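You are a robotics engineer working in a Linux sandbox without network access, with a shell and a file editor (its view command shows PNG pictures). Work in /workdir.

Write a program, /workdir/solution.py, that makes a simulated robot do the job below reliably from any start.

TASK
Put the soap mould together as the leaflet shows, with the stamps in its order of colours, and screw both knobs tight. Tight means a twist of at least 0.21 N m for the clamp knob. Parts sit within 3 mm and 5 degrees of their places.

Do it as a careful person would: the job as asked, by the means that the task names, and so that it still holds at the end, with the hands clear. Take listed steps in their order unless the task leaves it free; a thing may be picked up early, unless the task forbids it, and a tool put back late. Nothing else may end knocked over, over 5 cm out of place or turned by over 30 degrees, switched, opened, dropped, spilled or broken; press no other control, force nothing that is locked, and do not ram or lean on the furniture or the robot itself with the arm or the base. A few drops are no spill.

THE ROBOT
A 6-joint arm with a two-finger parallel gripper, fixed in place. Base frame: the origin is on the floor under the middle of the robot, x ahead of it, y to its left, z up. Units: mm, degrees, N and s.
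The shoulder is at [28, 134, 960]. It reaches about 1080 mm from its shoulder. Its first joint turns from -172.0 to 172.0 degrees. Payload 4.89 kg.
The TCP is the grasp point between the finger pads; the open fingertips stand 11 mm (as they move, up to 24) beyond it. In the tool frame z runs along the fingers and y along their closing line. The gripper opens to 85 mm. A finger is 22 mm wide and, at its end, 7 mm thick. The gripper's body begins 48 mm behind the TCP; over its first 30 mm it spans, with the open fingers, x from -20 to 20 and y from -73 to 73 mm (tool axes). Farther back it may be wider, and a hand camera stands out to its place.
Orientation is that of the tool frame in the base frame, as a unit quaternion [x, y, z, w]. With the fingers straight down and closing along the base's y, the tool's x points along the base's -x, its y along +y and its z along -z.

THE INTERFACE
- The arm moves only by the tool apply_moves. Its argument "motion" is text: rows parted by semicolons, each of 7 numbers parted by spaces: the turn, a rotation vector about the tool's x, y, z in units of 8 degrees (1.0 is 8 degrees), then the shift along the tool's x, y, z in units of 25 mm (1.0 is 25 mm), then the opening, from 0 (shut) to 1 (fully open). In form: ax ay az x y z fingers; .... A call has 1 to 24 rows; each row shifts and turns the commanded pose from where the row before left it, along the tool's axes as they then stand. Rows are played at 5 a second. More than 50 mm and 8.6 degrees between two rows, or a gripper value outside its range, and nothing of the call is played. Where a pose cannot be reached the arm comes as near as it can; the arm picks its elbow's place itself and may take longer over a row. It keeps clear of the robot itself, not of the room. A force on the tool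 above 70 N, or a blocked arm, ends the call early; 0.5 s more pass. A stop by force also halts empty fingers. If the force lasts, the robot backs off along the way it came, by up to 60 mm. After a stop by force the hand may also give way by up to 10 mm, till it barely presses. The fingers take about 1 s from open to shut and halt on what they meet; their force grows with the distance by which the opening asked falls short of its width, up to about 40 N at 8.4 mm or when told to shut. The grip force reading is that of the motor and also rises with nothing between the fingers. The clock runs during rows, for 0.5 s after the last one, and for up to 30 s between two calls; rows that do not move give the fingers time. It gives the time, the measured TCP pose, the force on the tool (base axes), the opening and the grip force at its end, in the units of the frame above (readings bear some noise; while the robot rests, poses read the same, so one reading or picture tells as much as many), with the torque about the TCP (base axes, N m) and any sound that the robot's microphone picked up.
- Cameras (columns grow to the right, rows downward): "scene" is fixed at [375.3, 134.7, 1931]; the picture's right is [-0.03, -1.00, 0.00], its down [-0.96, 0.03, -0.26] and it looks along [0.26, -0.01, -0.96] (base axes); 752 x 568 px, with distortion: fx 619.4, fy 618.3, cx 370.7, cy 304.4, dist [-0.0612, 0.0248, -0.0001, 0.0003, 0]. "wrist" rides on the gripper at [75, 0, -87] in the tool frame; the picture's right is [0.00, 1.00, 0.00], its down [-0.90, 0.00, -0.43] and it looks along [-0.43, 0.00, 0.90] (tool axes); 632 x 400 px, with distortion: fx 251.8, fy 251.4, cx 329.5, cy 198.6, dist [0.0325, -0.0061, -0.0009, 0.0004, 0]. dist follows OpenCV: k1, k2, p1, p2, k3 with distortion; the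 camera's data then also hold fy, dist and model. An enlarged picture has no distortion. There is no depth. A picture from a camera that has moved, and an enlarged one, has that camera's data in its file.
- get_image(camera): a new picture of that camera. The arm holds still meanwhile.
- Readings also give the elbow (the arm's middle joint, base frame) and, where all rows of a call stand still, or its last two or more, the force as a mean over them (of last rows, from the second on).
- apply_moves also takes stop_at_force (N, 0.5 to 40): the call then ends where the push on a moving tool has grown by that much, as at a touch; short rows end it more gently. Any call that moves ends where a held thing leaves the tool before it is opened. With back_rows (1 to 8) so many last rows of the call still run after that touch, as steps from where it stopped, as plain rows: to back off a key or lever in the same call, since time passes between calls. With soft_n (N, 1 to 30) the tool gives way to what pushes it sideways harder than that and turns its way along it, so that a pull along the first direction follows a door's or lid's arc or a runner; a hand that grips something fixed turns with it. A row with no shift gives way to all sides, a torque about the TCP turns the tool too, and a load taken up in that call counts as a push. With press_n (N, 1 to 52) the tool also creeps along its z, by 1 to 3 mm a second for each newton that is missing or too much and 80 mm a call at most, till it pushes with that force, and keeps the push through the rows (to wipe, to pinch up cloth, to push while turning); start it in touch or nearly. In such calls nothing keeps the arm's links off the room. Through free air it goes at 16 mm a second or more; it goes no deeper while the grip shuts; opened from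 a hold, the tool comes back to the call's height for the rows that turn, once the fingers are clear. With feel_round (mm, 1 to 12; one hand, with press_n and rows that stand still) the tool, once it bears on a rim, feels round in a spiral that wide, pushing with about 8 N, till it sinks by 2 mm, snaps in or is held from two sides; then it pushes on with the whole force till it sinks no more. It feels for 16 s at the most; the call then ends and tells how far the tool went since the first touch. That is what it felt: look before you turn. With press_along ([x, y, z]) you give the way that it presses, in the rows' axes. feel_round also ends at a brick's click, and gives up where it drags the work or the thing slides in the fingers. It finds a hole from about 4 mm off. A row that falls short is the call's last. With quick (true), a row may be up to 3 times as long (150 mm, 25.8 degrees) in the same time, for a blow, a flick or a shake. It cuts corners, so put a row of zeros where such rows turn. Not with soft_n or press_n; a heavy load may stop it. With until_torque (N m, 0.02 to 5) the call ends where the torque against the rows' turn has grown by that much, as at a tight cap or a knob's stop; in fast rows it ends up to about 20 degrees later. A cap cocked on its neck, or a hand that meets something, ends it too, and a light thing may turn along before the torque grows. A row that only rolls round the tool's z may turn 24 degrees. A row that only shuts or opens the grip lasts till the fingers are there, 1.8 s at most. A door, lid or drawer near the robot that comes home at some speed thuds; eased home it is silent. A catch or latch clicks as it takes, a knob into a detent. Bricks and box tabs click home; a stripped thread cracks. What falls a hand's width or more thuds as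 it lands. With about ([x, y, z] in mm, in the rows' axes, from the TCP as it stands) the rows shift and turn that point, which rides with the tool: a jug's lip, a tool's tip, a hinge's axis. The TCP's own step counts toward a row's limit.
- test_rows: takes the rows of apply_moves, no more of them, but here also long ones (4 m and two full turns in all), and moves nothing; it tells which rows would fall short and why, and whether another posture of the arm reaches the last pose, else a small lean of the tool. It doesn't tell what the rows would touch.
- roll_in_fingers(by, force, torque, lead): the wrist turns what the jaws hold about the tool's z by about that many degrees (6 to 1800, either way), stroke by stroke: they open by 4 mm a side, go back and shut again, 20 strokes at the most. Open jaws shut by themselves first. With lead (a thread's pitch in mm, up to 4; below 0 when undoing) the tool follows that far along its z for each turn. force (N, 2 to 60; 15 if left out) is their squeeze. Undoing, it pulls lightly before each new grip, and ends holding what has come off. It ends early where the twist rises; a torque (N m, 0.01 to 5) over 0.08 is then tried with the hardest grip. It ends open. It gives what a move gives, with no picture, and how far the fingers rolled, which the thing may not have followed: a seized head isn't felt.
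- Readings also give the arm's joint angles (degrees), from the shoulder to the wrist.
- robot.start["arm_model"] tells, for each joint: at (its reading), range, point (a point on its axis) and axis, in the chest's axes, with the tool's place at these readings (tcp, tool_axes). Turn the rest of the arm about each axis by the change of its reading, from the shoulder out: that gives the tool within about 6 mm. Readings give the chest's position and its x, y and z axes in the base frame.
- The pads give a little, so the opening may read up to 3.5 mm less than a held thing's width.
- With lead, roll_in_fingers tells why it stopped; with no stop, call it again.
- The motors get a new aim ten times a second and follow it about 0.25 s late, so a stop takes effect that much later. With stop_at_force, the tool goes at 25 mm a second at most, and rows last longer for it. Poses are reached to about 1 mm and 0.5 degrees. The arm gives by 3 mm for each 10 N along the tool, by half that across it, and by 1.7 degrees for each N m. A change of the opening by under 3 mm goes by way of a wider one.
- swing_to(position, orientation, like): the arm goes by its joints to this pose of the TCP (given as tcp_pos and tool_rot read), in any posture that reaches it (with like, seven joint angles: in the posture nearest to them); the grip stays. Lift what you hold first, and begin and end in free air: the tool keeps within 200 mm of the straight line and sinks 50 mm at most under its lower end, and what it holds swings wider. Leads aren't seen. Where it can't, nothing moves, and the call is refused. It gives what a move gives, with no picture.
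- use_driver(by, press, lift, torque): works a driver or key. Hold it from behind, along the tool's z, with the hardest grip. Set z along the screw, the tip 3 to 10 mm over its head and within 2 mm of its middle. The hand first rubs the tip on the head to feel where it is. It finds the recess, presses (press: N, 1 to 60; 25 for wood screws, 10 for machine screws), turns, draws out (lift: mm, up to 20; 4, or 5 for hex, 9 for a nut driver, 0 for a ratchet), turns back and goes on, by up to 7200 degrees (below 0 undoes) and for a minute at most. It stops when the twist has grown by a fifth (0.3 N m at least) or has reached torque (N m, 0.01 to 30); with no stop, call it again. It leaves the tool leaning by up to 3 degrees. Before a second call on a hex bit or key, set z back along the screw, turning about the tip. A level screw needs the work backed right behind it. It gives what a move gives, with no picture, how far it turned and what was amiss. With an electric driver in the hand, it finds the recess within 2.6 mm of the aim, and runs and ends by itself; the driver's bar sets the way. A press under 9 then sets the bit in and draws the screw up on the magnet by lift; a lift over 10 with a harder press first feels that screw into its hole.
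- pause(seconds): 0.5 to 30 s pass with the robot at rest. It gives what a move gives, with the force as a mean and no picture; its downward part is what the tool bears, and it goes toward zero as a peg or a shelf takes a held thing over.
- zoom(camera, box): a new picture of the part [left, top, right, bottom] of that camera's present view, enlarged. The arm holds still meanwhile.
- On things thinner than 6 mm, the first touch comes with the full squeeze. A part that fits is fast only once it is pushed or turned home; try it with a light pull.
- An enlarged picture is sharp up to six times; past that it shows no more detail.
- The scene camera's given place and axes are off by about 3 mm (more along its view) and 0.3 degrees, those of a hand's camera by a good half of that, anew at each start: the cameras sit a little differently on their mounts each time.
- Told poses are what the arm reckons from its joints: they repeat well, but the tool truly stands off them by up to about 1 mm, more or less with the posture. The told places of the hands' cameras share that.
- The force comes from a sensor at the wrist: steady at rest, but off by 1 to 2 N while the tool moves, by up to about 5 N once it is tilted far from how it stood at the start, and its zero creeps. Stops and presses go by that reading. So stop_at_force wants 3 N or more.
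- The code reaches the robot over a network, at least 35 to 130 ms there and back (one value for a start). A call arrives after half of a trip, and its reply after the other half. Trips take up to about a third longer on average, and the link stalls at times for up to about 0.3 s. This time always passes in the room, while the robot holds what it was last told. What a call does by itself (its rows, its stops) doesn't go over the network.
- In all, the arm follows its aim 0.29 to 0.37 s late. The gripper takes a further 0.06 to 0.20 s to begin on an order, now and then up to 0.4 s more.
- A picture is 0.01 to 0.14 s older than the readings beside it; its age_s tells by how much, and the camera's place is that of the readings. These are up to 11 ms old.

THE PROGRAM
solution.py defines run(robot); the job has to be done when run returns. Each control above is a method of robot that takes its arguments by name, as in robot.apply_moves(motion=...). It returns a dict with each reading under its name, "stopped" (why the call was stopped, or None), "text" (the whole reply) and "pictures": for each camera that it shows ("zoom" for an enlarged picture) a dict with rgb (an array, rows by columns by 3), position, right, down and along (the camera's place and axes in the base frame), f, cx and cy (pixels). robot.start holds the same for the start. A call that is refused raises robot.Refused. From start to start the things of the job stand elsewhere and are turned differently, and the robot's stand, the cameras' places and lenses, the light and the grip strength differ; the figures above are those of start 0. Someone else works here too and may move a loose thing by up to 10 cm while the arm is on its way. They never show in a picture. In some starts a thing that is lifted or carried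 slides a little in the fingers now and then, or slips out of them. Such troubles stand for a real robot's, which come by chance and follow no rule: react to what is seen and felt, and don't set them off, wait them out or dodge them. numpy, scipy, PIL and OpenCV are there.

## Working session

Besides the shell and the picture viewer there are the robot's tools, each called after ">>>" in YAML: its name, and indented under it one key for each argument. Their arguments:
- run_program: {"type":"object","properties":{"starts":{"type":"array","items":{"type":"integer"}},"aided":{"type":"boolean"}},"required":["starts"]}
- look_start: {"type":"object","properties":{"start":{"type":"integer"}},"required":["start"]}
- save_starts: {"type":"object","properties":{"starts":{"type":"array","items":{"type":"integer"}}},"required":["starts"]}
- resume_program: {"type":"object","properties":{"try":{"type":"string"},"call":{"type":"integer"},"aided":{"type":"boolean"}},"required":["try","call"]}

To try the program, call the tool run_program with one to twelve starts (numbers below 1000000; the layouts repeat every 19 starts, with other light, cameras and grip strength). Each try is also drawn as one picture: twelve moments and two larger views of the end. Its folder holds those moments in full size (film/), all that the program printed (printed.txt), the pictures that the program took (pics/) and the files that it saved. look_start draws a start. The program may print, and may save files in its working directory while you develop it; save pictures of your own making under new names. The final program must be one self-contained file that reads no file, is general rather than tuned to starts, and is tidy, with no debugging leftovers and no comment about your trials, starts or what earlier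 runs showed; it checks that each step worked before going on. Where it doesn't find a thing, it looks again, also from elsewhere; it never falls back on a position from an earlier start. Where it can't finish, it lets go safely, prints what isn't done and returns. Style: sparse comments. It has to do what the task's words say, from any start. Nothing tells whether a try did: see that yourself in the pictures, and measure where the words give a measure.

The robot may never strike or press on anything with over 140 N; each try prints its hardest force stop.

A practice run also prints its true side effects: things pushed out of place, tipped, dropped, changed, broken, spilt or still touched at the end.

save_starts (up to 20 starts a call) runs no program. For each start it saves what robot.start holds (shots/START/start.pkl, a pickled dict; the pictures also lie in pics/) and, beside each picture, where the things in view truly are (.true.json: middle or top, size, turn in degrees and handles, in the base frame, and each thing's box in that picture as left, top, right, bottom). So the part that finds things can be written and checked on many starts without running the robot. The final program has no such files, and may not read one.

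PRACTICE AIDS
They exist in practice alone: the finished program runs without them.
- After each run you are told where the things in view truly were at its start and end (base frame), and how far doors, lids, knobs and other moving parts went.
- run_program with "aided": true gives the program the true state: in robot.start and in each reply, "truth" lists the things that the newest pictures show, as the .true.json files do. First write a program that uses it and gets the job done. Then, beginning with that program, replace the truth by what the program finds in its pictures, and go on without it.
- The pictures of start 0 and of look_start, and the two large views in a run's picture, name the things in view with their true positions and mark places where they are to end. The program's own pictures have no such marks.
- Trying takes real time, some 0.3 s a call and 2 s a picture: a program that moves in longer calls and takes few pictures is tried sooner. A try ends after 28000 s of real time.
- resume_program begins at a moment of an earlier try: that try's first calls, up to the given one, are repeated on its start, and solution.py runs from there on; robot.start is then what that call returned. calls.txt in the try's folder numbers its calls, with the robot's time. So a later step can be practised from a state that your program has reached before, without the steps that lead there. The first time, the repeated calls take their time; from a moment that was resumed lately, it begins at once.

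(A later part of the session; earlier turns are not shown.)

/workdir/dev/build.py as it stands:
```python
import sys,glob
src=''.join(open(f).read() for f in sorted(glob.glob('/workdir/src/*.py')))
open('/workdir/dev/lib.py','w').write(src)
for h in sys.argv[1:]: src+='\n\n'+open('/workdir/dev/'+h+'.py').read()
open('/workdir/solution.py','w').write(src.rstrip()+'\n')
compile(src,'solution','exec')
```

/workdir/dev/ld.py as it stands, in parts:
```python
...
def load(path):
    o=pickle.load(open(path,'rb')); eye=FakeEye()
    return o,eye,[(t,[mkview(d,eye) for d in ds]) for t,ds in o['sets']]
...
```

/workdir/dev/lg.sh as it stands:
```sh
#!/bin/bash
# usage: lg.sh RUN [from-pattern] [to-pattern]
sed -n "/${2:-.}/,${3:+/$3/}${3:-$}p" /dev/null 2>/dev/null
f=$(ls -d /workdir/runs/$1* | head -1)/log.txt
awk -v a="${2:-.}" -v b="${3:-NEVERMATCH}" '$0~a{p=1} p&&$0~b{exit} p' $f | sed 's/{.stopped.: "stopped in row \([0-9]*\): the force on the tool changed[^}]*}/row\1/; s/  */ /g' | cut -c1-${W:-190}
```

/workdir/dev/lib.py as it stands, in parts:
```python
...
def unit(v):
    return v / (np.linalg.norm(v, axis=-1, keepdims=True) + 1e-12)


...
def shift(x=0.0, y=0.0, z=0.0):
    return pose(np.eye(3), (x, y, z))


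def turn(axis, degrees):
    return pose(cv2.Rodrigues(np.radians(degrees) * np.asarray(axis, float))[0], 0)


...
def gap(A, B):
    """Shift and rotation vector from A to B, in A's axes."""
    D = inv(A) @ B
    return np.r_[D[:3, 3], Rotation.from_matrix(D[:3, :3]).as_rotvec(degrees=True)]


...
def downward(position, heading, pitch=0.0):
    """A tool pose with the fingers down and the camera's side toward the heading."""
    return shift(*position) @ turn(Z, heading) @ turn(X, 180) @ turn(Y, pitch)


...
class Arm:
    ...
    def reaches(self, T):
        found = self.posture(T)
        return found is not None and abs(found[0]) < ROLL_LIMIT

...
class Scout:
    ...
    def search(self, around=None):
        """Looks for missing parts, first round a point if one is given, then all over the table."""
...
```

View /workdir/v/s.png

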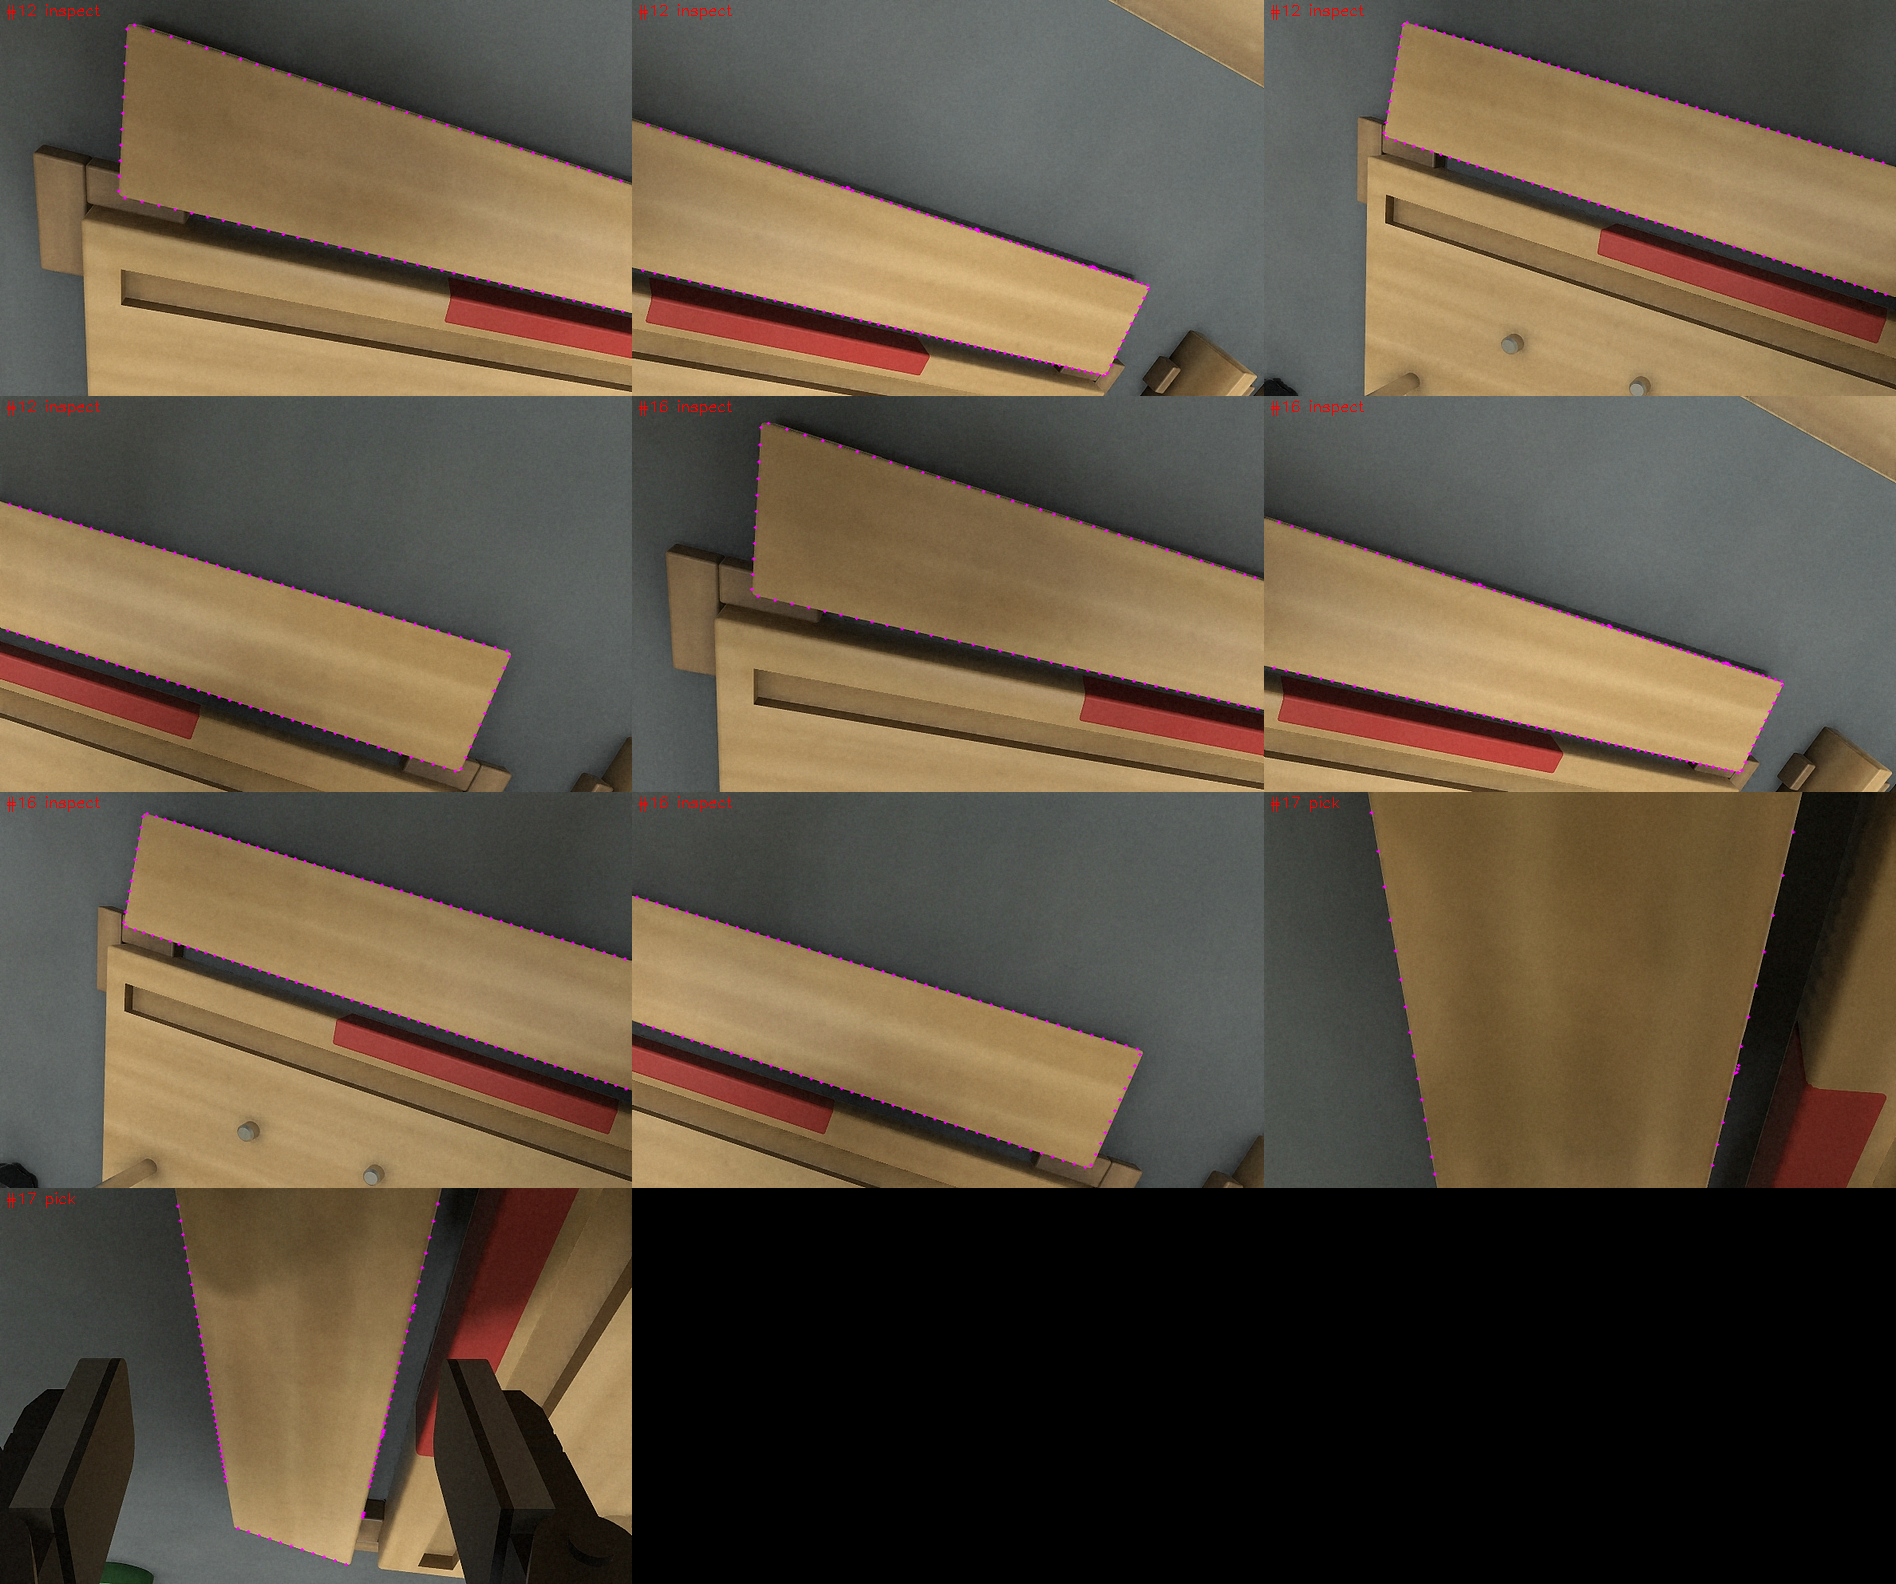

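```bash
cd /workdir && for f in runs/02[1-9]*/log.txt runs/019*/log.txt; do awk -v f=$f '/PLACE/{p=$4" "$5" "$6} /left the tool|left the fingers|thud|SLID|not where it was/{s=$0; gsub(/  +/," ",s); print substr(f,6,13), "["p"]", substr(s,1,120)}' $f; done | grep -v "^02[34678]" | head -120
```

```text
021_start38/l [11 mould end]  388 651.7 hold#61 [ 7.7 1.2 9.9 -0.8 0.3 -0.3] 0.93 w 10.0 SLID
021_start38/l [11 mould end]  392 665.1 hold#62 [ 2.5 0.2 3.6 0.4 -0.3 0.2] 0.94 w 10.0 SLID
021_start38/l [14 short divider]  501 840.9 apply_moves {'stopped': 'stopped in row 11: the held thing left the tool; the commanded pose is now the measu
021_start38/l [14 short divider]  501 844.8 TROUBLE the move ended early: stopped in row 11: the held thing left the tool; the commanded pose is now the 
021_start38/l [14 short divider]  537 888.4 hold#87 [-1. 0.9 3.5 0.6 5.7 0. ] 0.89 w 4.0 SLID
021_start38/l [14 short divider]  540 897.5 hold#88 [-0.9 0.1 5.6 -0.4 2.4 0.1] 0.81 w 4.0 SLID
021_start38/l [15 short divider]  568 958.8 TROUBLE a short divider is not where it was
021_start38/l [15 short divider]  661 1143.6 TROUBLE a short divider is not where it was
021_start39/l [14 short divider]  419 672.7 hold#72 [-0.8 1. 2.5 0.2 5. -0.1] 0.90 w 4.2 SLID
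021_start39/l [14 short divider]  422 680.8 hold#73 [-1.2 0.2 8. -0.4 4.7 0. ] 0.84 w 4.2 SLID
021_start39/l [15 short divider]  448 731.2 hold#78 [-6.6 0.1 4.8 -0.5 5.3 0.1] 0.81 w 4.2 SLID
021_start39/l [15 short divider]  459 761.0 hold#79 [-2.2 -0.1 -0.2 0.1 1.2 0. ] 0.84 w 4.2 SLID
021_start39/l [15 short divider]  495 849.0 TROUBLE a short divider is not where it was
021_start39/l [15 short divider]  538 924.1 TROUBLE a short divider is not where it was
021_start39/l [15 short divider]  578 996.6 TROUBLE a short divider is not where it was
021_start39/l [15 short divider]  604 1044.2 TROUBLE a short divider is not where it was
021_start39/l [15 short divider]  632 1107.0 TROUBLE a short divider is not where it was
021_start39/l [15 short divider]  667 1159.0 apply_moves {'stopped': 'stopped in row 4: the held thing left the tool; the commanded pose is now the measu
021_start39/l [15 short divider]  667 1161.1 TROUBLE the move ended early: stopped in row 4: the held thing left the tool; the commanded pose is now the 
021_start39/l [15 short divider]  705 1231.9 TROUBLE a short divider is not where it was
021_start39/l [15 short divider]  742 1303.6 TROUBLE a short divider is not where it was
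021_start45/l [0 pink stamp]  73 62.1 hold#2 [ 1.7 -1.1 -1.4 0.2 4.6 -0. ] 0.89 w 33.8 SLID
021_start45/l [9 mould side]  304 444.1 hold#47 [-1.9 -1.1 -0.2 -0.4 0.1 0.1] 0.94 w 12.2 SLID
021_start45/l [10 mould end]  333 496.6 hold#52 [-1.9 -0.9 -0.6 -0.2 0.6 0.1] 0.93 w 9.9 SLID
021_start45/l [13 short divider]  421 642.8 hold#67 [ 0.3 -1. 0.1 -0.1 4.1 0. ] 0.90 w 4.2 SLID
021_start45/l [13 short divider]  424 651.1 hold#68 [-1.3 0. 8.4 0.2 5.5 -0.1] 0.80 w 4.2 SLID
021_start45/l [13 short divider]  459 743.9 hold#71 [-5.5 -0. 5.9 0.2 0.5 -0.1] 0.85 w 4.2 SLID
021_start45/l [13 short divider]  485 787.4 hold#75 [-1.4 0. 8.6 0.2 9.7 -0.1] 0.81 w 4.2 SLID
021_start45/l [13 short divider]  496 815.6 hold#76 [-3.1 0.2 6.7 -0.1 7.5 -0.1] 0.86 w 4.2 SLID
021_start45/l [13 short divider]  507 844.6 hold#77 [-2.7 -0.2 -1.7 0.4 -7.5 -0. ] 0.91 w 4.2 SLID
021_start45/l [13 short divider]  520 879.8 hold#78 [-0.1 0.2 11.4 -0.3 7.9 0. ] 0.85 w 4.2 SLID
021_start45/l [13 short divider]  559 953.8 hold#83 [-5.3 0.2 0.6 0.1 -5.3 -0.2] 0.90 w 4.2 SLID
021_start45/l [13 short divider]  570 981.2 hold#84 [-5.9 -0. 6.4 0.5 4.4 -0.2] 0.82 w 4.2 SLID
021_start45/l [13 short divider]  583 1019.0 hold#85 [ 0.5 0.1 -3.6 -0.3 -2.4 0.1] 0.89 w 4.2 SLID
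021_start45/l [13 short divider]  593 1040.7 TROUBLE a short divider is not where it was
021_start45/l [13 short divider]  632 1095.0 TROUBLE a short divider is not where it was
021_start45/l [13 short divider]  657 1127.1 TROUBLE a short divider is not where it was
021_start45/l [13 short divider]  663 1138.0 TROUBLE a short divider is not where it was
021_start45/l [13 short divider]  692 1195.9 TROUBLE a short divider is not where it was
021_start45/l [13 short divider]  769 1306.9 TROUBLE a short divider is not where it was
021_start45/l [13 short divider]  793 1335.0 TROUBLE a short divider is not where it was
021_start45/l [13 short divider]  802 1347.8 TROUBLE a short divider is not where it was
021_start46/l [5 green stamp]  198 281.9 TROUBLE a green stamp is not where it was
021_start46/l [14 short divider]  472 724.0 hold#79 [ 3.3 -1.1 -2. -0.2 0.4 0.1] 0.91 w 3.9 SLID
021_start46/l [16 clamp bar]  649 1075.8 hold#101 [ 0.2 0. -0.2 0. -2.2 0.1] 0.86 w 36.1 SLID
021_start46/l [16 clamp bar]  686 1143.3 hold#106 [-0.1 0.1 0.1 0. -1.8 0. ] 0.88 w 36.1 SLID
021_start46/l [16 clamp bar]  752 1273.0 hold#113 [-0.2 0. -0. -0. -2. -0.2] 0.87 w 36.1 SLID
021_start47/l [8 mould side]  273 418.9 hold#42 [ 2.1 1.2 -0.1 0.5 0. 0. ] 0.95 w 12.0 SLID
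021_start47/l [9 mould side]  300 458.2 hold#47 [ 2.3 1.1 -0.2 0.5 0.3 0. ] 0.93 w 12.0 SLID
021_start47/l [10 mould end]  327 513.8 hold#52 [ 2.7 1. -0.4 0.4 0.2 0.1] 0.90 w 9.9 SLID
021_start47/l [10 mould end]  331 528.7 hold#53 [-1.1 0.1 6.6 -0. -1. 0. ] 0.89 w 9.9 SLID
021_start47/l [11 mould end]  356 573.3 hold#58 [-1.8 0.1 2.4 0. -1.2 0. ] 0.94 w 9.9 SLID
021_start47/l [12 long divider]  396 646.6 hold#64 [-0.5 -0.1 6.5 0.1 -3.9 0. ] 0.94 w 3.9 SLID
021_start47/l [12 long divider]  407 677.3 hold#65 [-3.5 -0.1 3.7 0.1 5.1 0.2] 0.87 w 3.9 SLID
021_start47/l [12 long divider]  420 712.7 hold#66 [11.1 -0. -6.2 0.1 17.4 0.2] 0.91 w 3.9 SLID
021_start47/l [12 long divider]  442 748.5 hold#69 [ 0.2 1.4 -6.6 -0.4 0.1 -0.2] 0.93 w 3.9 SLID
021_start47/l [12 long divider]  466 793.3 hold#73 [-0.7 1.1 3.1 0.7 1.4 0.3] 0.89 w 3.9 SLID
021_start47/l [12 long divider]  480 814.6 TROUBLE a long divider is not where it was
021_start47/l [12 long divider]  517 862.7 hold#82 [2.1 1.3 1. 0.1 0.2 0.2] 0.95 w 39.9 SLID
021_start47/l [12 long divider]  545 912.6 hold#86 [-0.7 1. 10.8 0.5 3. 0.1] 0.90 w 3.9 SLID
021_start47/l [12 long divider]  573 963.0 TROUBLE the long divider has left the fingers
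021_start47/l [12 long divider]  574 963.0 apply_moves {'stopped': 'stopped in row 1: the held thing left the tool; the commanded pose is now the measur
021_start47/l [12 long divider]  618 1024.9 apply_moves {'heard': 'thud'} F [-1.2, 1.3, -0.7] w 14.1 0.1 z 901.5
021_start47/l [12 long divider]  624 1038.5 TROUBLE a long divider is not where it was
021_start47/l [12 long divider]  668 1100.9 TROUBLE a long divider is not where it was
021_start47/l [12 long divider]  712 1164.0 TROUBLE a long divider is not where it was
021_start49/l [12 long divider]  401 677.9 hold#64 [ 0.8 -0. -5.8 0. 9.9 -0. ] 0.97 w 4.0 SLID
021_start49/l [18 knob ]  553 939.6 TROUBLE a knob is not where it was
022_start59/l [11 mould end]  381 559.1 hold#61 [-0.4 -0. 8. 0. 0. 0.4] 0.78 w 10.1 SLID
022_start59/l [13 short divider]  511 765.3 hold#83 [ 0.9 -0.1 2. 0.4 -0. -0.1] 0.88 w 4.0 SLID
022_start59/l [16 clamp bar]  606 897.8 hold#101 [ 0.4 -0.1 1.9 -0. -0.4 0.2] 0.94 w 35.9 SLID
022_start59/l [19 knob ]  705 1044.0 TROUBLE a knob is not where it was
022_start59/l [19 knob ]  711 1053.4 TROUBLE a knob is not where it was
022_start60/l [1 yellow stamp]  91 123.3 TROUBLE a yellow stamp is not where it was
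022_start60/l [3 green stamp]  157 216.0 hold#19 [-0.3 0.2 -0.2 -0. -2.1 0. ] 0.89 w 34.0 SLID
022_start60/l [7 yellow stamp]  244 348.6 TROUBLE a yellow stamp is not where it was
022_start60/l [8 mould side]  302 412.7 apply_moves {'stopped': 'stopped in row 5: the held thing left the tool; the commanded pose is now the measur
022_start61/l [2 blue stamp]  123 171.7 hold#12 [-0.1 0.3 0.2 -0. 3.8 -0. ] 0.89 w 34.0 SLID
022_start62/l [1 yellow stamp]  89 114.9 TROUBLE a yellow stamp is not where it was
022_start62/l [4 blue stamp]  183 252.9 hold#25 [ 0.2 0. -0.3 0.1 2.9 -0. ] 0.89 w 34.1 SLID
022_start62/l [7 yellow stamp]  241 336.6 TROUBLE a yellow stamp is not where it was
022_start62/l [9 mould side]  338 472.1 TROUBLE a mould side is not where it was
022_start62/l [9 mould side]  413 566.5 apply_moves {'heard': 'thud'} F [-0.2, 0.4, -2.7] w 55.6 0.1 z 935.2
022_start62/l [9 mould side]  419 579.6 TROUBLE a mould side is not where it was
022_start62/l [9 mould side]  468 644.2 TROUBLE a mould side is not where it was
022_start62/l [9 mould side]  520 701.8 TROUBLE a mould side is not where it was
022_start62/l [9 mould side]  542 720.6 TROUBLE a mould side is not where it was
022_start62/l [9 mould side]  564 739.0 TROUBLE a mould side is not where it was
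022_start62/l [9 mould side]  586 757.1 TROUBLE a mould side is not where it was
022_start62/l [9 mould side]  608 775.2 TROUBLE a mould side is not where it was
022_start62/l [9 mould side]  630 793.2 TROUBLE a mould side is not where it was
022_start62/l [9 mould side]  652 810.9 TROUBLE a mould side is not where it was
022_start62/l [9 mould side]  704 870.5 TROUBLE a mould side is not where it was
022_start62/l [9 mould side]  726 889.3 TROUBLE a mould side is not where it was
022_start63/l [0 pink stamp]  73 89.2 hold#2 [-0.3 0.2 0.6 0. -2. 0. ] 0.85 w 34.0 SLID
022_start63/l [7 yellow stamp]  234 335.1 TROUBLE a yellow stamp is not where it was
022_start63/l [7 yellow stamp]  239 340.6 TROUBLE a yellow stamp is not where it was
022_start63/l [15 short divider]  549 790.6 hold#97 [-0.4 0.1 -2. -0. -0.6 0. ] 0.93 w 4.0 SLID
022_start63/l [15 short divider]  562 816.2 hold#99 [-0.4 0. -1.9 -0.1 -0.5 -0. ] 0.93 w 4.0 SLID
022_start63/l [16 clamp bar]  630 929.2 hold#107 [-0.1 0. 2.7 0.1 -0.1 -0.5] 0.86 w 35.9 SLID
022_start63/l [16 clamp bar]  697 1041.6 hold#114 [-0. -0.1 4.2 -0.1 -0. 0.3] 0.77 w 35.9 SLID
022_start63/l [16 clamp bar]  786 1178.7 hold#125 [ 0. 0.1 3.9 0. 0. -0.1] 0.92 w 35.9 SLID
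022_start69/l [2 blue stamp]  127 172.0 hold#13 [-0.2 0. 0.8 -0. -2.9 -0. ] 0.88 w 33.6 SLID
022_start69/l [6 pink stamp]  226 320.7 hold#33 [-0.5 -0. -2.2 -0. -0.6 -0. ] 0.89 w 33.6 SLID
022_start69/l [12 long divider]  400 559.1 apply_moves {'stopped': 'stopped in row 7: the held thing left the tool; the commanded pose is now the measur
022_start69/l [12 long divider]  400 561.6 TROUBLE the move ended early: stopped in row 7: the held thing left the tool; the commanded pose is now the m
022_start69/l [16 clamp bar]  556 757.5 hold#96 [-0.1 -0.1 2.2 -0.1 -0.3 0.2] 0.94 w 36.0 SLID
022_start70/l [2 blue stamp]  115 146.6 TROUBLE a blue stamp is not where it was
022_start70/l [4 blue stamp]  164 216.7 TROUBLE a blue stamp is not where it was
022_start70/l [4 blue stamp]  193 240.6 hold#29 [-0. -0.1 -0.3 0. 1.9 0. ] 0.89 w 34.0 SLID
022_start70/l [14 short divider]  482 631.4 hold#85 [ 0.9 0. 4.2 -0.3 0.1 -0.3] 0.92 w 4.0 SLID
022_start71/l [1 yellow stamp]  94 119.0 hold#7 [ 0.5 0.3 -0.8 -0. -2.7 -0. ] 0.89 w 34.0 SLID
022_start71/l [15 short divider]  490 693.1 TROUBLE a short divider is not where it was
022_start71/l [15 short divider]  500 712.1 TROUBLE a short divider is not where it was
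022_start71/l [15 short divider]  510 731.1 TROUBLE a short divider is not where it was
022_start71/l [15 short divider]  520 749.9 TROUBLE a short divider is not where it was
022_start72/l [4 blue stamp]  168 230.3 hold#22 [-0. 0.2 -0.3 -0. -3.5 -0. ] 0.88 w 33.6 SLID
022_start72/l [7 yellow stamp]  232 325.6 TROUBLE a yellow stamp is not where it was
022_start72/l [7 yellow stamp]  237 332.5 TROUBLE a yellow stamp is not where it was
022_start74/l [0 pink stamp]  70 86.3 hold#2 [-0.3 0.3 -0. -0. 1.9 0. ] 0.89 w 34.1 SLID
```

```bash
cd /workdir && W=170 dev/lg.sh 022_start60 "PLACE 8" "PLACE 10" | head -40; echo; W=170 dev/lg.sh 022_start69 "PLACE 12" "PLACE 13"; echo;  W=170 dev/lg.sh 029_start117 "PLACE 17"
```

```text
 286 394.5 PLACE 8 mould side
 292 398.8 inspect#47 mould side [-148.1 -0.3 4.6 0.3 -0. -90. ] [ 0.1 0.1 -0.5] 0.98
 292 398.8 plan final c1.0 play 14 tool [-148.2 -0.2 33.6 -179.7 -0. -90. ] -> [ 78. 0. 46.5 -180. 0. 90. ]
 295 404.0 pick#48 [-0.1 -0.2 0.2 0. 0.1 -0. ] 0.97
 302 412.7 apply_moves {'stopped': 'stopped in row 5: the held thing left the tool; the commanded pose is now the measured one'} F [-0.4, 0.4, 0.0] w 0.0 17.8 z 825.7
 302 414.7 TROUBLE the mould side did not come up
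 319 424.7 stock#49 mould side [ -88.6 18.2 1.5 -175.7 0.9 89.6] 0.71
 319 424.7 stock#50 mould side [-92.6 32.4 21.1 147.3 -1. 90.3] 0.70
 319 424.7 stock#51 mould side [-148. -0.3 5.2 0.2 -0. -90.1] 0.99
 319 424.7 stock#52 mould side [-109. 36.8 29.4 -179.5 -0.4 90.2] 0.65
 325 434.3 inspect#53 mould side [-148.1 0. 4.8 0.3 0. -90.1] [-0.3 -0.1 -0.4] 0.97
 325 434.3 plan final c1.0 play 14 tool [-148.2 -0. 33.8 -179.7 0. -90.1] -> [ 78. 0. 46.5 -180. 0. 90. ]
 328 439.3 pick#54 [ 0. -0.1 0.2 0. 0.1 -0. ] 0.97
 337 449.7 hold#55 [ 0. 0.2 -0.1 0.1 0.1 -0.1] 0.96 w 12.0 
 341 458.1 hold#56 [ 0.1 0. -0.2 0.1 0.1 0. ] 0.96 w 12.0 
 343 464.7 tip True F [-2.1 1.2 3.6] M [-0.02, -0.01, 0.0]
 344 466.0 push True [-1.1 0.1 0.9] F [-1.3 0. 4.6] w 12.0
 348 469.1 advance#57 [ 0.2 -0.2 -0.3 0.1 -0.4 -0.1] 0.97
 348 469.1 PLACE 9 mould side
 354 475.7 inspect#58 mould side [-199.9 -0.1 4.6 0.4 0. -90. ] [ 0.1 0.1 -0.4] 0.99
 354 475.7 plan final c0.9 play 14 tool [-200.1 -0.2 33.6 -179.6 0. -90. ] -> [-78. 0. 46.5 180. -0. -90. ]
 357 481.0 pick#59 [-0. -0.4 0.2 0. 0.1 -0. ] 0.97
 366 489.9 hold#60 [-0.3 0.1 -0.1 0.2 -0.2 0.1] 0.96 w 12.0 
 370 493.0 hold#61 [ 0.1 0. -0.2 -0. 0.1 -0. ] 0.95 w 12.0 
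 372 499.6 tip True F [-0.8 1.3 3.5] M [-0.11, 0.04, 0.0]
 373 501.0 push True [ 1. -0.1 0.9] F [-2.4 0.7 6.4] w 12.0
 377 504.7 advance#62 [ 0.1 -0.3 -0.2 0. -0. 0.1] 0.97

 379 533.6 PLACE 12 long divider
 385 540.2 inspect#62 long divider [-60. 302.3 2.2 0.5 0.1 0. ] [0.2 0.3 0. ] 0.98
 385 540.2 plan final c0.5 play 14 tool [ -32. 302.1 30.5 179.5 -0.1 -180. ] -> [ 0. 28. 48.4 180. 0. -90. ]
 388 544.7 pick#63 [-0.3 -0. 0.1 -0.2 -0.1 -0. ] 0.97
 399 559.1 hold#64 [-0. -0.2 -0. 0.7 -0. 0.1] 0.96 w 4.0 
 400 559.1 apply_moves {'stopped': 'stopped in row 7: the held thing left the tool; the commanded pose is now the measured one'} F [0.2, -1.6, 1.4] w 0.0 26.3 z 919.4
 400 561.6 TROUBLE the move ended early: stopped in row 7: the held thing left the tool; the commanded pose is now the measured one
 417 569.7 stock#65 long divider [-119. 302.1 2.3 -0.1 -0.1 0.2] 0.78
 417 569.7 stock#66 long divider [ -59.2 302.3 2.4 0.1 0. -179.8] 0.95
 417 569.7 stock#67 long divider [-105.7 422.2 -3.3 -3.3 -0.3 -179.7] 0.14
 417 569.7 stock#68 long divider [ -13.4 424. -5.8 177.7 -0.8 -179.5] 0.20
 423 579.1 inspect#69 long divider [ -59.3 302.7 1.9 -0.5 -0.1 -179.8] [ 0.1 -0.4 -0.5] 0.97
 423 579.1 plan final c0.5 play 14 tool [ -31.2 302.6 30.2 179.5 -0.1 -179.8] -> [ 0. 28. 48.4 180. 0. -90. ]
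 426 583.2 pick#70 [-0. 0.2 0.4 0.2 0. 0. ] 0.97
 437 596.8 hold#71 [ 0. -0.1 -0. 0.7 -0.4 0.1] 0.95 w 4.0 
 440 602.0 hold#72 [-0. -0. -0.1 0.1 0.1 0. ] 0.96 w 4.0 
 444 608.6 hold#73 [ 0. 0. 0.1 -0. -0. 0. ] 0.96 w 4.0 
 444 608.6 tip True F [ 1. -1.3 1.1] M [0.18, 0.02, -0.01]
 445 612.0 push True [ 0.2 -0.1 0.4] F [-0.6 -1.2 6.6] w 4.0
 449 615.5 advance#74 [-0.2 0.5 -0.2 -0.1 -0.1 0.1] 0.97

 158 214.4 PLACE 17 mould end
 162 220.2 inspect#16 mould end [-47.7 480.2 -22.2 89.7 -0.1 -4.2] [ 0.3 -0.9 -0.3] 0.89
 162 220.2 plan stage c24.8 play 7 tool [-74.6 482.3 -2.8 179.7 -0.1 -4.2] -> [-269. 477. -2.5 180. 0. -90. ]
 166 230.8 pick#17 [-0.5 0.1 -0.2 0. 0. -0. ] 0.95
 177 246.1 hold#18 [-0.1 -0.1 -0. 0.3 0. -0.3] 0.93 w 40.0 
 180 251.5 hold#19 [-0.1 -0. 0.1 0. -0.1 0. ] 0.95 w 40.0 
 189 265.4 inspect#20 mould end [-269. 449. -22. 89.9 -0.1 -90.2] [ 0.5 -0.1 -0.1] 0.96
 189 265.4 plan stage c15.3 play 14 tool [-299.5 449.1 -21.9 90.1 0.1 89.8] -> [-200. 200. 32.5 -180. 0. -90. ]
 194 275.8 pick#21 [ 0. 0.2 0.6 -0. 0. -0.1] 0.89
 204 292.7 shut mould end [ 0.5 -0.4 0.8 0.4 0.3 0.1] F [ 5.1 -2.1 -1.8] M [0.13, -0.01, 0.26]
 207 294.7 hold#22 [ 0. -0.1 5.6 -0. 0. 0. ] 0.94 w 9.9 SLID
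 211 304.8 hold#23 [-0. -0. 0.2 0.1 -0.2 0. ] 0.94 w 9.9 
 216 311.4 apply_moves row8 F [-0.4, -0.3, -0.2] w 9.9 30.6 z 804.3
 222 321.9 inspect#24 mould end [-201.5 199.9 2.2 -0.3 -0. 90.1] [ 0.2 1.1 -0.4] 0.98
 222 321.9 plan final c1.5 play 14 tool [-201.7 226.9 30.7 -179.7 0. -89.9] -> [ 27. -123. 48.5 -180. 0. -180. ]
 225 326.2 pick#25 [ 0.2 0.1 0.2 0. 0.1 -0. ] 0.95
 236 340.5 hold#26 [-0.2 0.1 -0.1 -0.1 -0.1 0.1] 0.93 w 9.9 
 239 345.6 hold#27 [-0. -0. 0. -0. -0.1 -0.1] 0.93 w 9.9 
 243 352.6 hold#28 [-0.1 0.1 0.2 0. 0.1 -0. ] 0.93 w 9.9 
 243 352.6 tip True F [-1. 0. -1.6] M [-0.04, -0.14, -0.03]
 244 355.9 push True [-0.1 0. -1.9] F [-0.7 0.1 -1. ] w 9.9
 251 366.0 drop [0.4]
 253 366.0 advance#29 [ 0.6 0.2 0.3 -0.1 -0.2 0.2] 0.94
 253 366.0 PLACE 18 long divider
 259 372.4 inspect#30 long divider [-59.9 302.4 1.8 0.2 -0.1 -0. ] [ 0.1 0.3 -0.7] 0.96
 259 372.4 plan final c0.5 play 14 tool [-31.9 302.3 30.2 179.8 0.1 180. ] -> [ -0. 28. 48.4 -180. -0. -90. ]
 262 377.0 pick#31 [-0. -0.1 0.6 -0.2 -0. -0. ] 0.93
 273 391.4 hold#32 [-0. -0.3 -0.2 0.4 -0. 0.1] 0.95 w 3.9 
 274 394.3 DROP long divider 0.25 [-60.4 301.9 123.8 -0.7 -0. -0.5]
 276 398.1 TROUBLE dropped on purpose
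 293 407.6 stock#33 long divider [-60.2 302.2 2.2 0.2 -0.1 -0.4] 0.90
 293 407.6 stock#34 long divider [-28.2 302.1 2.1 179.7 0. 179.6] 0.65
 293 407.6 stock#35 long divider [-120. 302.7 1.9 -0.2 0.3 179.5] 0.76
 293 407.6 stock#36 long divider [ -63.4 298.6 8.5 -179.1 -0.1 -0.4] 0.50
 299 418.3 inspect#37 long divider [-59.9 302.2 2. 0.2 -0. -0.3] [ 0.3 0. -0.2] 0.98
 299 418.3 plan final c0.5 play 14 tool [-31.9 302. 30.4 179.8 0. 179.7] -> [ -0. 28. 48.4 -180. -0. -90. ]
 302 422.4 pick#38 [-0.3 0.1 0.4 -0.2 0. -0. ] 0.89
 313 437.1 hold#39 [-0.2 -0.3 -0.4 0.4 -0. 0.1] 0.96 w 3.9 
 316 442.6 hold#40 [-0. 0. -0.1 0.2 -0. -0. ] 0.96 w 3.9 
 320 449.5 hold#41 [-0. 0.1 -0.1 0.3 0. -0. ] 0.96 w 3.9 
 320 449.5 tip True F [-0.6 -0.1 -1.3] M [0.01, -0.08, 0.0]
 321 453.0 push True [-0. 0.6 -3.1] F [-0.5 -0.2 -1.2] w 3.9
 328 463.4 drop [0.3]
 330 463.4 advance#42 [ 1. 0.3 0.2 -0.5 -0.1 0. ] 0.91
 330 463.4 PLACE 19 short divider
 334 469.4 inspect#43 short divider [-60. 341.4 2.3 0.3 -0.1 0. ] [-0. -0.1 0. ] 0.95
 334 469.4 plan final c3.1 play 14 tool [ -44. 341.3 30.7 179.7 0.1 -180. ] -> [ 16. 0. 48.4 -180. 0. 180. ]
 337 473.6 pick#44 [-0. -0.2 0.1 -0. -0. -0. ] 0.94
 345 483.2 hold#45 [ 0. -0.3 0. 0.8 0.1 0. ] 0.93 w 3.9 
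 346 486.4 DROP short divider 0.3 [-54. 302.5 109. 0.5 -0.1 180. ]
 347 486.4 apply_moves {'heard': 'thud'} F [-0.4, 0.1, -1.2] w 28.8 0.0 z 903.2
 348 490.0 TROUBLE dropped on purpose
 365 498.8 stock#46 short divider [-47.7 276.3 -3.6 89.6 -0.3 -0. ] 0.90
 365 498.8 stock#47 short divider [-47.7 276.3 -3.6 89.6 -0.3 -0. ] 0.90
 365 498.8 stock#48 short divider [ -4.1 52.2 31.9 0.9 -1.7 -90.6] 0.72
 365 498.8 stock#49 short divider [-66.1 367.5 19.5 -3.2 0.1 179.9] 0.52
 370 508.5 inspect#50 short divider [-59.9 380.5 2.5 0.5 -0.1 0. ] [ 0.1 0.2 -0. ] 0.96
 370 508.5 plan final c3.1 play 14 tool [ -44. 380.2 30.9 179.5 0.1 -180. ] -> [ 16. 0. 48.4 -180. 0. 180. ]
 373 511.6 pick#51 [-0.2 -0. -0. -0. 0.1 -0. ] 0.94
 381 521.4 hold#52 [-0.1 -0.3 -0.2 0.8 -0. 0. ] 0.93 w 3.9 
 384 525.9 hold#53 [ 0. 0. 0. 0.1 -0. -0. ] 0.86 w 3.9 
 388 532.8 hold#54 [-0. 0. 0. 0.1 0. -0.1] 0.86 w 3.9 
 388 532.8 tip True F [-1.2 -2.1 -0.9] M [-0.15, -0.12, 0.03]
 389 536.2 push True [ 0.2 0.5 -2.1] F [-0.8 -2.9 -0.5] w 3.9
 394 541.4 apply_moves row5 F [-0.8, -0.1, 0.0] w 0.0 20.7 z 830.6
 396 545.5 drop [0.2]
 398 545.5 advance#55 [-0. -0.3 0.6 0.1 0. 0.1] 0.92
```

```bash
cd /workdir && cat > dev/x1.py <<'EOF'
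import pickle
def run(robot):
    arm = Arm(robot)
    print(robot.start['arm_model'])
    out = []
    def test(poses):
        last, rows = arm.aim, []
        for T in poses:
            step = gap(last, T); last = T
            rows.append(" ".join("%.5f" % v for v in (*step[3:] / 8, *step[:3] / 25, 0.4)))
        return robot.test_rows(motion="; ".join(rows))
    first = True
    for slope in (15, 22, 34, 46, 60, 90):
        for y in (-300, -100, 50, 200, 350, 500, 650):
            for heading, roll in ((0, 0), (0, 180)):
                mid = downward((600, y, 900), 90 + roll)
                def tool(x, z=755):
                    return shift(x, y, z) @ turn(Y, -(90 - slope)) @ downward((0, 0, 0), 90 + roll)
                poses = [downward((600, y, 900), 180), mid, tool(640, 800)] + [tool(x) for x in range(620, 220, -20)]
                r = test(poses)
                if first: print({k: v for k, v in r.items() if k != 'pictures'}); first = False
                out.append((slope, y, roll, poses, r['text']))
    pickle.dump((arm.origin, out), open('probe.pkl', 'wb'))
EOF
python dev/build.py x1
```

```text
(no output)
```

>>> run_program:
  starts: [81]

```text
start 81: the program ran to its end; ended at 6 s after 84 calls; force stops 0; side effects: none; picture: runs/030_start81/film.png
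truly, at the start (base frame, mm): mould side middle [452.0, 220.0, 746.0], turned -90.0 degrees; mould end middle [655.0, 390.0, 769.0], turned 0.0 degrees; clamp bar middle [715.0, -175.0, 759.0], turned -90.0 degrees; mould side middle [515.0, 175.0, 771.0], turned -90.0 degrees; mould end middle [682.0, 681.0, 745.0], turned 29.0 degrees; clamp bar middle [715.0, -241.0, 759.0], turned -90.0 degrees; long divider middle [655.0, 477.0, 769.0], turned 0.0 degrees; short divider middle [655.0, 516.0, 769.0], turned 0.0 degrees; short divider middle [655.0, 555.0, 769.0], turned 0.0 degrees; short divider middle [655.0, 594.0, 769.0], turned 0.0 degrees; flower stamp middle [656.0, -332.0, 746.0], turned -71.0 degrees; star stamp middle [586.0, 45.0, 755.0], turned 174.0 degrees; ring stamp middle [730.0, -375.0, 746.0], turned -26.0 degrees; pearl stamp middle [584.0, 125.0, 755.0], turned -105.0 degrees; ring stamp middle [958.0, -65.0, 746.0], turned 42.0 degrees; pearl stamp middle [457.0, -2.0, 746.0], turned 52.0 degrees
truly, at the end (base frame, mm): mould side middle [452.0, 220.0, 746.0], turned -90.0 degrees; mould end middle [655.0, 390.0, 769.0], turned 0.0 degrees; clamp bar middle [715.0, -175.0, 759.0], turned -90.0 degrees; mould side middle [515.0, 175.0, 771.0], turned -90.0 degrees; mould end middle [682.0, 681.0, 745.0], turned 29.0 degrees; clamp bar middle [715.0, -241.0, 759.0], turned -90.0 degrees; long divider middle [655.0, 477.0, 769.0], turned 0.0 degrees; short divider middle [655.0, 516.0, 769.0], turned 0.0 degrees; short divider middle [655.0, 555.0, 769.0], turned 0.0 degrees; short divider middle [655.0, 594.0, 769.0], turned 0.0 degrees; flower stamp middle [656.0, -332.0, 746.0], turned -71.0 degrees; star stamp middle [586.0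, 45.0, 755.0], turned 174.0 degrees; ring stamp middle [730.0, -375.0, 746.0], turned -26.0 degrees; pearl stamp middle [584.0, 125.0, 755.0], turned -105.0 degrees; ring stamp middle [958.0, -65.0, 746.0], turned 42.0 degrees; pearl stamp middle [457.0, -2.0, 746.0], turned 52.0 degrees
{'at': [-46.49, -11.56, 0.0, 112.14, 100.56, 90.1, -46.49], 'range': [[-170.0, 170.0], [-95.0, 112.0], [0.0, 0.0], [2.0, 164.0], [-66.0, 273.0], [-170.0, 170.0], [-175.0, 175.0]], 'point': [[60.0, 0.0, 0.0], [160.1, 95.0, 0.0], [160.1, 95.0, 0.0], [6.4, 66.6, 416.4], [271.7, -212.9, 344.4], [363.8, -125.4, 344.4], [432.5, -198.1, 244.3]], 'axis': [[0.0, 0.0, 1.0], [0.7253, 0.6885, 0.0], [0.0, 0.0, 0.0], [0.7253, 0.6885, 0.0], [-0.7253, -0.6885, 0.0], [-0.6885, 0.7253, 0.0004], [-0.0015, -0.0009, -1.0]], 'slides': [False, False, False, False, False, False, False], 'tcp': [432.3, -198.2, 102.3], 'tool_axes': [[-1.0, 0.0, 0.0015], [0.0, 1.0, -0.0009], [-0.0015, -0.0009, -1.0]]}
{'stopped': None, 'text': "would fall short: row 9, 10, 11, 12, 13, 14, 15, 16, 17, 18, 19, 20, 21, 22, 23 (row 9: the arm would meet the robot's body; short by 15.0 mm and 0.0 degrees; no clear posture reaches the last pose from here; it does with the tool turned by [3.0, -11.0, 10.0] degrees about the base axes)", 'would fall short': "row 9, 10, 11, 12, 13, 14, 15, 16, 17, 18, 19, 20, 21, 22, 23 (row 9: the arm would meet the robot's body; short by 15.0 mm and 0.0 degrees; no clear posture reaches the last pose from here; it does with the tool turned by [3.0, -11.0, 10.0] degrees about the base axes)"}
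```

```bash
cd /workdir && cat > dev/t18.py <<'EOF'
import pickle, re
from lib import *
np.set_printoptions(precision=0, suppress=True, linewidth=200)
origin, out = pickle.load(open('runs/030_start81/probe.pkl', 'rb'))
arm = Arm.__new__(Arm); arm.origin = origin
print(origin)
for slope, y, roll, poses, text in out:
    m = re.search(r'\(row (\d+): ([^;]*); short by ([\d.]+) mm and ([\d.]+)', text)
    if not m: print(slope, y, roll, 'OK'); continue
    n = int(m[1]); T = poses[n - 1]
    z = T[:3, 2]; wrist = T[:3, 3] - 242 * z
    off = wrist - origin
    pan = np.arctan2(off[1], off[0]) - np.arcsin(min(1, 134 / np.hypot(*off[:2])))
    left = np.array([-np.sin(pan), np.cos(pan), 0]); outward = unit(np.cross(z, left)); kn = wrist - 100 * outward
    span = kn - 134 * left - origin
    print(slope, y, roll, 'row', n, 'x', T[0, 3].round(), m[2][-22:], m[3], m[4], 'wrist', wrist, 'r%.0f' % np.hypot(*off[:2]), 'kn', kn, 'span', span + origin, 'L%.0f' % np.linalg.norm(span), 'mine', arm.reaches(T), arm.reaches(poses[n - 2]))
EOF
./py dev/t18.py
```

```text
[ 60.   0. 960.]
15 -300 0 row 9 x 520.0  meet the robot's body 15.0 0.0 wrist [ 286. -300.  818.] r376 kn [ 267. -233.  746.] span [ 138. -271.  746.] L354 mine False False
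15 -300 180 row 9 x 520.0  meet the robot's body 15.0 0.0 wrist [ 286. -300.  818.] r376 kn [ 267. -233.  746.] span [ 138. -271.  746.] L354 mine False False
15 -100 0 row 6 x 580.0 (1 is at the shoulder) 11.0 0.0 wrist [ 346. -100.  818.] r303 kn [321. -75. 724.] span [ 226. -168.  724.] L334 mine True True
15 -100 180 row 6 x 580.0 (1 is at the shoulder) 11.0 0.0 wrist [ 346. -100.  818.] r303 kn [321. -75. 724.] span [ 226. -168.  724.] L334 mine True True
15 50 0 row 5 x 600.0 (1 is at the shoulder) 22.0 0.0 wrist [366.  50. 818.] r310 kn [340.  58. 721.] span [303. -71. 721.] L348 mine True True
15 50 180 row 5 x 600.0 (1 is at the shoulder) 22.0 0.0 wrist [366.  50. 818.] r310 kn [340.  58. 721.] span [303. -71. 721.] L348 mine True True
15 200 0 row 8 x 540.0 (1 is at the shoulder) 20.0 0.0 wrist [306. 200. 818.] r317 kn [280. 194. 721.] span [313.  64. 721.] L354 mine True True
15 200 180 row 8 x 540.0 (1 is at the shoulder) 20.0 0.0 wrist [306. 200. 818.] r317 kn [280. 194. 721.] span [313.  64. 721.] L354 mine True True
15 350 0 OK
15 350 180 OK
15 500 0 OK
15 500 180 OK
15 650 0 OK
15 650 180 OK
22 -300 0 row 8 x 540.0  meet the robot's body 5.0 0.0 wrist [ 316. -300.  846.] r394 kn [ 289. -229.  780.] span [ 164. -276.  780.] L346 mine True True
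22 -300 180 row 8 x 540.0  meet the robot's body 5.0 0.0 wrist [ 316. -300.  846.] r394 kn [ 289. -229.  780.] span [ 164. -276.  780.] L346 mine True True
22 -100 0 row 7 x 560.0  meet the robot's body 15.0 0.0 wrist [ 336. -100.  846.] r293 kn [301. -63. 760.] span [ 203. -154.  760.] L290 mine True True
22 -100 180 row 7 x 560.0  meet the robot's body 15.0 0.0 wrist [ 336. -100.  846.] r293 kn [301. -63. 760.] span [ 203. -154.  760.] L290 mine True True
22 50 0 row 7 x 560.0 (1 is at the shoulder) 18.0 0.0 wrist [336.  50. 846.] r280 kn [298.  62. 754.] span [256. -65. 754.] L292 mine True True
22 50 180 row 7 x 560.0 (1 is at the shoulder) 18.0 0.0 wrist [336.  50. 846.] r280 kn [298.  62. 754.] span [256. -65. 754.] L292 mine True True
22 200 0 row 11 x 480.0 (1 is at the shoulder) 21.0 1.0 wrist [256. 200. 846.] r280 kn [218. 189. 754.] span [258.  60. 754.] L292 mine True True
22 200 180 row 11 x 480.0 (1 is at the shoulder) 21.0 1.0 wrist [256. 200. 846.] r280 kn [218. 189. 754.] span [258.  60. 754.] L292 mine True True
22 350 0 OK
22 350 180 OK
22 500 0 OK
22 500 180 OK
22 650 0 OK
22 650 180 OK
34 -300 0 row 9 x 520.0  meet the robot's body 4.0 0.0 wrist [ 319. -300.  890.] r397 kn [ 288. -218.  843.] span [ 163. -266.  843.] L308 mine True True
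34 -300 180 row 9 x 520.0  meet the robot's body 4.0 0.0 wrist [ 319. -300.  890.] r397 kn [ 288. -218.  843.] span [ 163. -266.  843.] L308 mine True True
34 -100 0 row 8 x 540.0  meet the robot's body 23.0 0.0 wrist [ 339. -100.  890.] r297 kn [291. -49. 819.] span [ 194. -141.  819.] L241 mine True True
34 -100 180 row 8 x 540.0  meet the robot's body 23.0 0.0 wrist [ 339. -100.  890.] r297 kn [291. -49. 819.] span [ 194. -141.  819.] L241 mine True True
34 50 0 row 9 x 520.0  meet the robot's body 6.0 0.0 wrist [319.  50. 890.] r264 kn [265.  69. 809.] span [220. -57. 809.] L227 mine True True
34 50 180 row 9 x 520.0  meet the robot's body 6.0 0.0 wrist [319.  50. 890.] r264 kn [265.  69. 809.] span [220. -57. 809.] L227 mine True True
34 200 0 row 13 x 440.0  meet the robot's body 6.0 0.0 wrist [239. 200. 890.] r269 kn [184. 182. 809.] span [226.  55. 809.] L231 mine True True
34 200 180 row 13 x 440.0  meet the robot's body 6.0 0.0 wrist [239. 200. 890.] r269 kn [184. 182. 809.] span [226.  55. 809.] L231 mine True True
34 350 0 OK
34 350 180 OK
34 500 0 OK
34 500 180 OK
34 650 0 OK
34 650 180 OK
46 -300 0 row 22 x 260.0  meet the robot's body 16.0 0.0 wrist [  92. -300.  929.] r302 kn [ 125. -211.  961.] span [  -1. -165.  961.] L175 mine False False
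46 -300 180 row 17 x 360.0 (1 is at the shoulder) 19.0 0.0 wrist [ 192. -300.  929.] r328 kn [ 193. -200.  930.] span [  59. -199.  930.] L201 mine False False
46 -100 0 row 11 x 480.0  meet the robot's body 9.0 0.0 wrist [ 312. -100.  929.] r271 kn [258. -33. 877.] span [ 154. -117.  877.] L171 mine False True
46 -100 180 row 11 x 480.0  meet the robot's body 9.0 0.0 wrist [ 312. -100.  929.] r271 kn [258. -33. 877.] span [ 154. -117.  877.] L171 mine False True
46 50 0 row 11 x 480.0  meet the robot's body 18.0 0.0 wrist [312.  50. 929.] r257 kn [242.  76. 862.] span [196. -50. 862.] L175 mine False True
46 50 180 row 11 x 480.0  meet the robot's body 18.0 0.0 wrist [312.  50. 929.] r257 kn [242.  76. 862.] span [196. -50. 862.] L175 mine False True
46 200 0 row 15 x 400.0  meet the robot's body 6.0 0.0 wrist [232. 200. 929.] r264 kn [162. 176. 862.] span [205.  49. 862.] L182 mine False True
46 200 180 row 15 x 400.0  meet the robot's body 6.0 0.0 wrist [232. 200. 929.] r264 kn [162. 176. 862.] span [205.  49. 862.] L182 mine False True
46 350 0 OK
46 350 180 OK
46 500 0 OK
46 500 180 OK
46 650 0 OK
46 650 180 OK
60 -300 0 OK
60 -300 180 row 19 x 320.0 (1 is at the shoulder) 12.0 1.0 wrist [ 199. -300.  965.] r331 kn [ 197. -200.  964.] span [  63. -202.  964.] L202 mine False False
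60 -100 0 row 14 x 420.0  meet the robot's body 18.0 0.0 wrist [ 299. -100.  965.] r259 kn [243. -24. 932.] span [ 135. -103.  932.] L130 mine False False
60 -100 180 row 14 x 420.0  meet the robot's body 18.0 0.0 wrist [ 299. -100.  965.] r259 kn [243. -24. 932.] span [ 135. -103.  932.] L130 mine False False
60 50 0 row 14 x 420.0  meet the robot's body 23.0 0.0 wrist [299.  50. 965.] r244 kn [217.  82. 917.] span [168. -42. 917.] L124 mine False False
60 50 180 row 14 x 420.0  meet the robot's body 23.0 0.0 wrist [299.  50. 965.] r244 kn [217.  82. 917.] span [168. -42. 917.] L124 mine False False
60 200 0 row 18 x 340.0  meet the robot's body 16.0 0.0 wrist [219. 200. 965.] r256 kn [136. 170. 917.] span [182.  44. 917.] L137 mine False False
60 200 180 row 18 x 340.0  meet the robot's body 16.0 0.0 wrist [219. 200. 965.] r256 kn [136. 170. 917.] span [182.  44. 917.] L137 mine False False
60 350 0 OK
60 350 180 OK
60 500 0 OK
60 500 180 OK
60 650 0 OK
60 650 180 OK
90 -300 0 OK
90 -300 180 OK
90 -100 0 row 20 x 300.0  meet the robot's body 19.0 0.0 wrist [ 300. -100.  997.] r260 kn [241. -19. 997.] span [133. -99. 997.] L128 mine False False
90 -100 180 row 20 x 300.0  meet the robot's body 19.0 0.0 wrist [ 300. -100.  997.] r260 kn [241. -19. 997.] span [133. -99. 997.] L128 mine False False
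90 50 0 row 19 x 320.0  meet the robot's body 13.0 0.0 wrist [320.  50. 997.] r265 kn [226.  83. 997.] span [181. -43. 997.] L134 mine False False
90 50 180 row 19 x 320.0  meet the robot's body 13.0 0.0 wrist [320.  50. 997.] r265 kn [226.  83. 997.] span [181. -43. 997.] L134 mine False False
90 200 0 row 23 x 240.0  meet the robot's body 11.0 0.0 wrist [240. 200. 997.] r269 kn [145. 169. 997.] span [187.  42. 997.] L138 mine False False
90 200 180 row 23 x 240.0  meet the robot's body 11.0 0.0 wrist [240. 200. 997.] r269 kn [145. 169. 997.] span [187.  42. 997.] L138 mine False False
90 350 0 OK
90 350 180 OK
90 500 0 OK
90 500 180 OK
90 650 0 OK
90 650 180 OK
```

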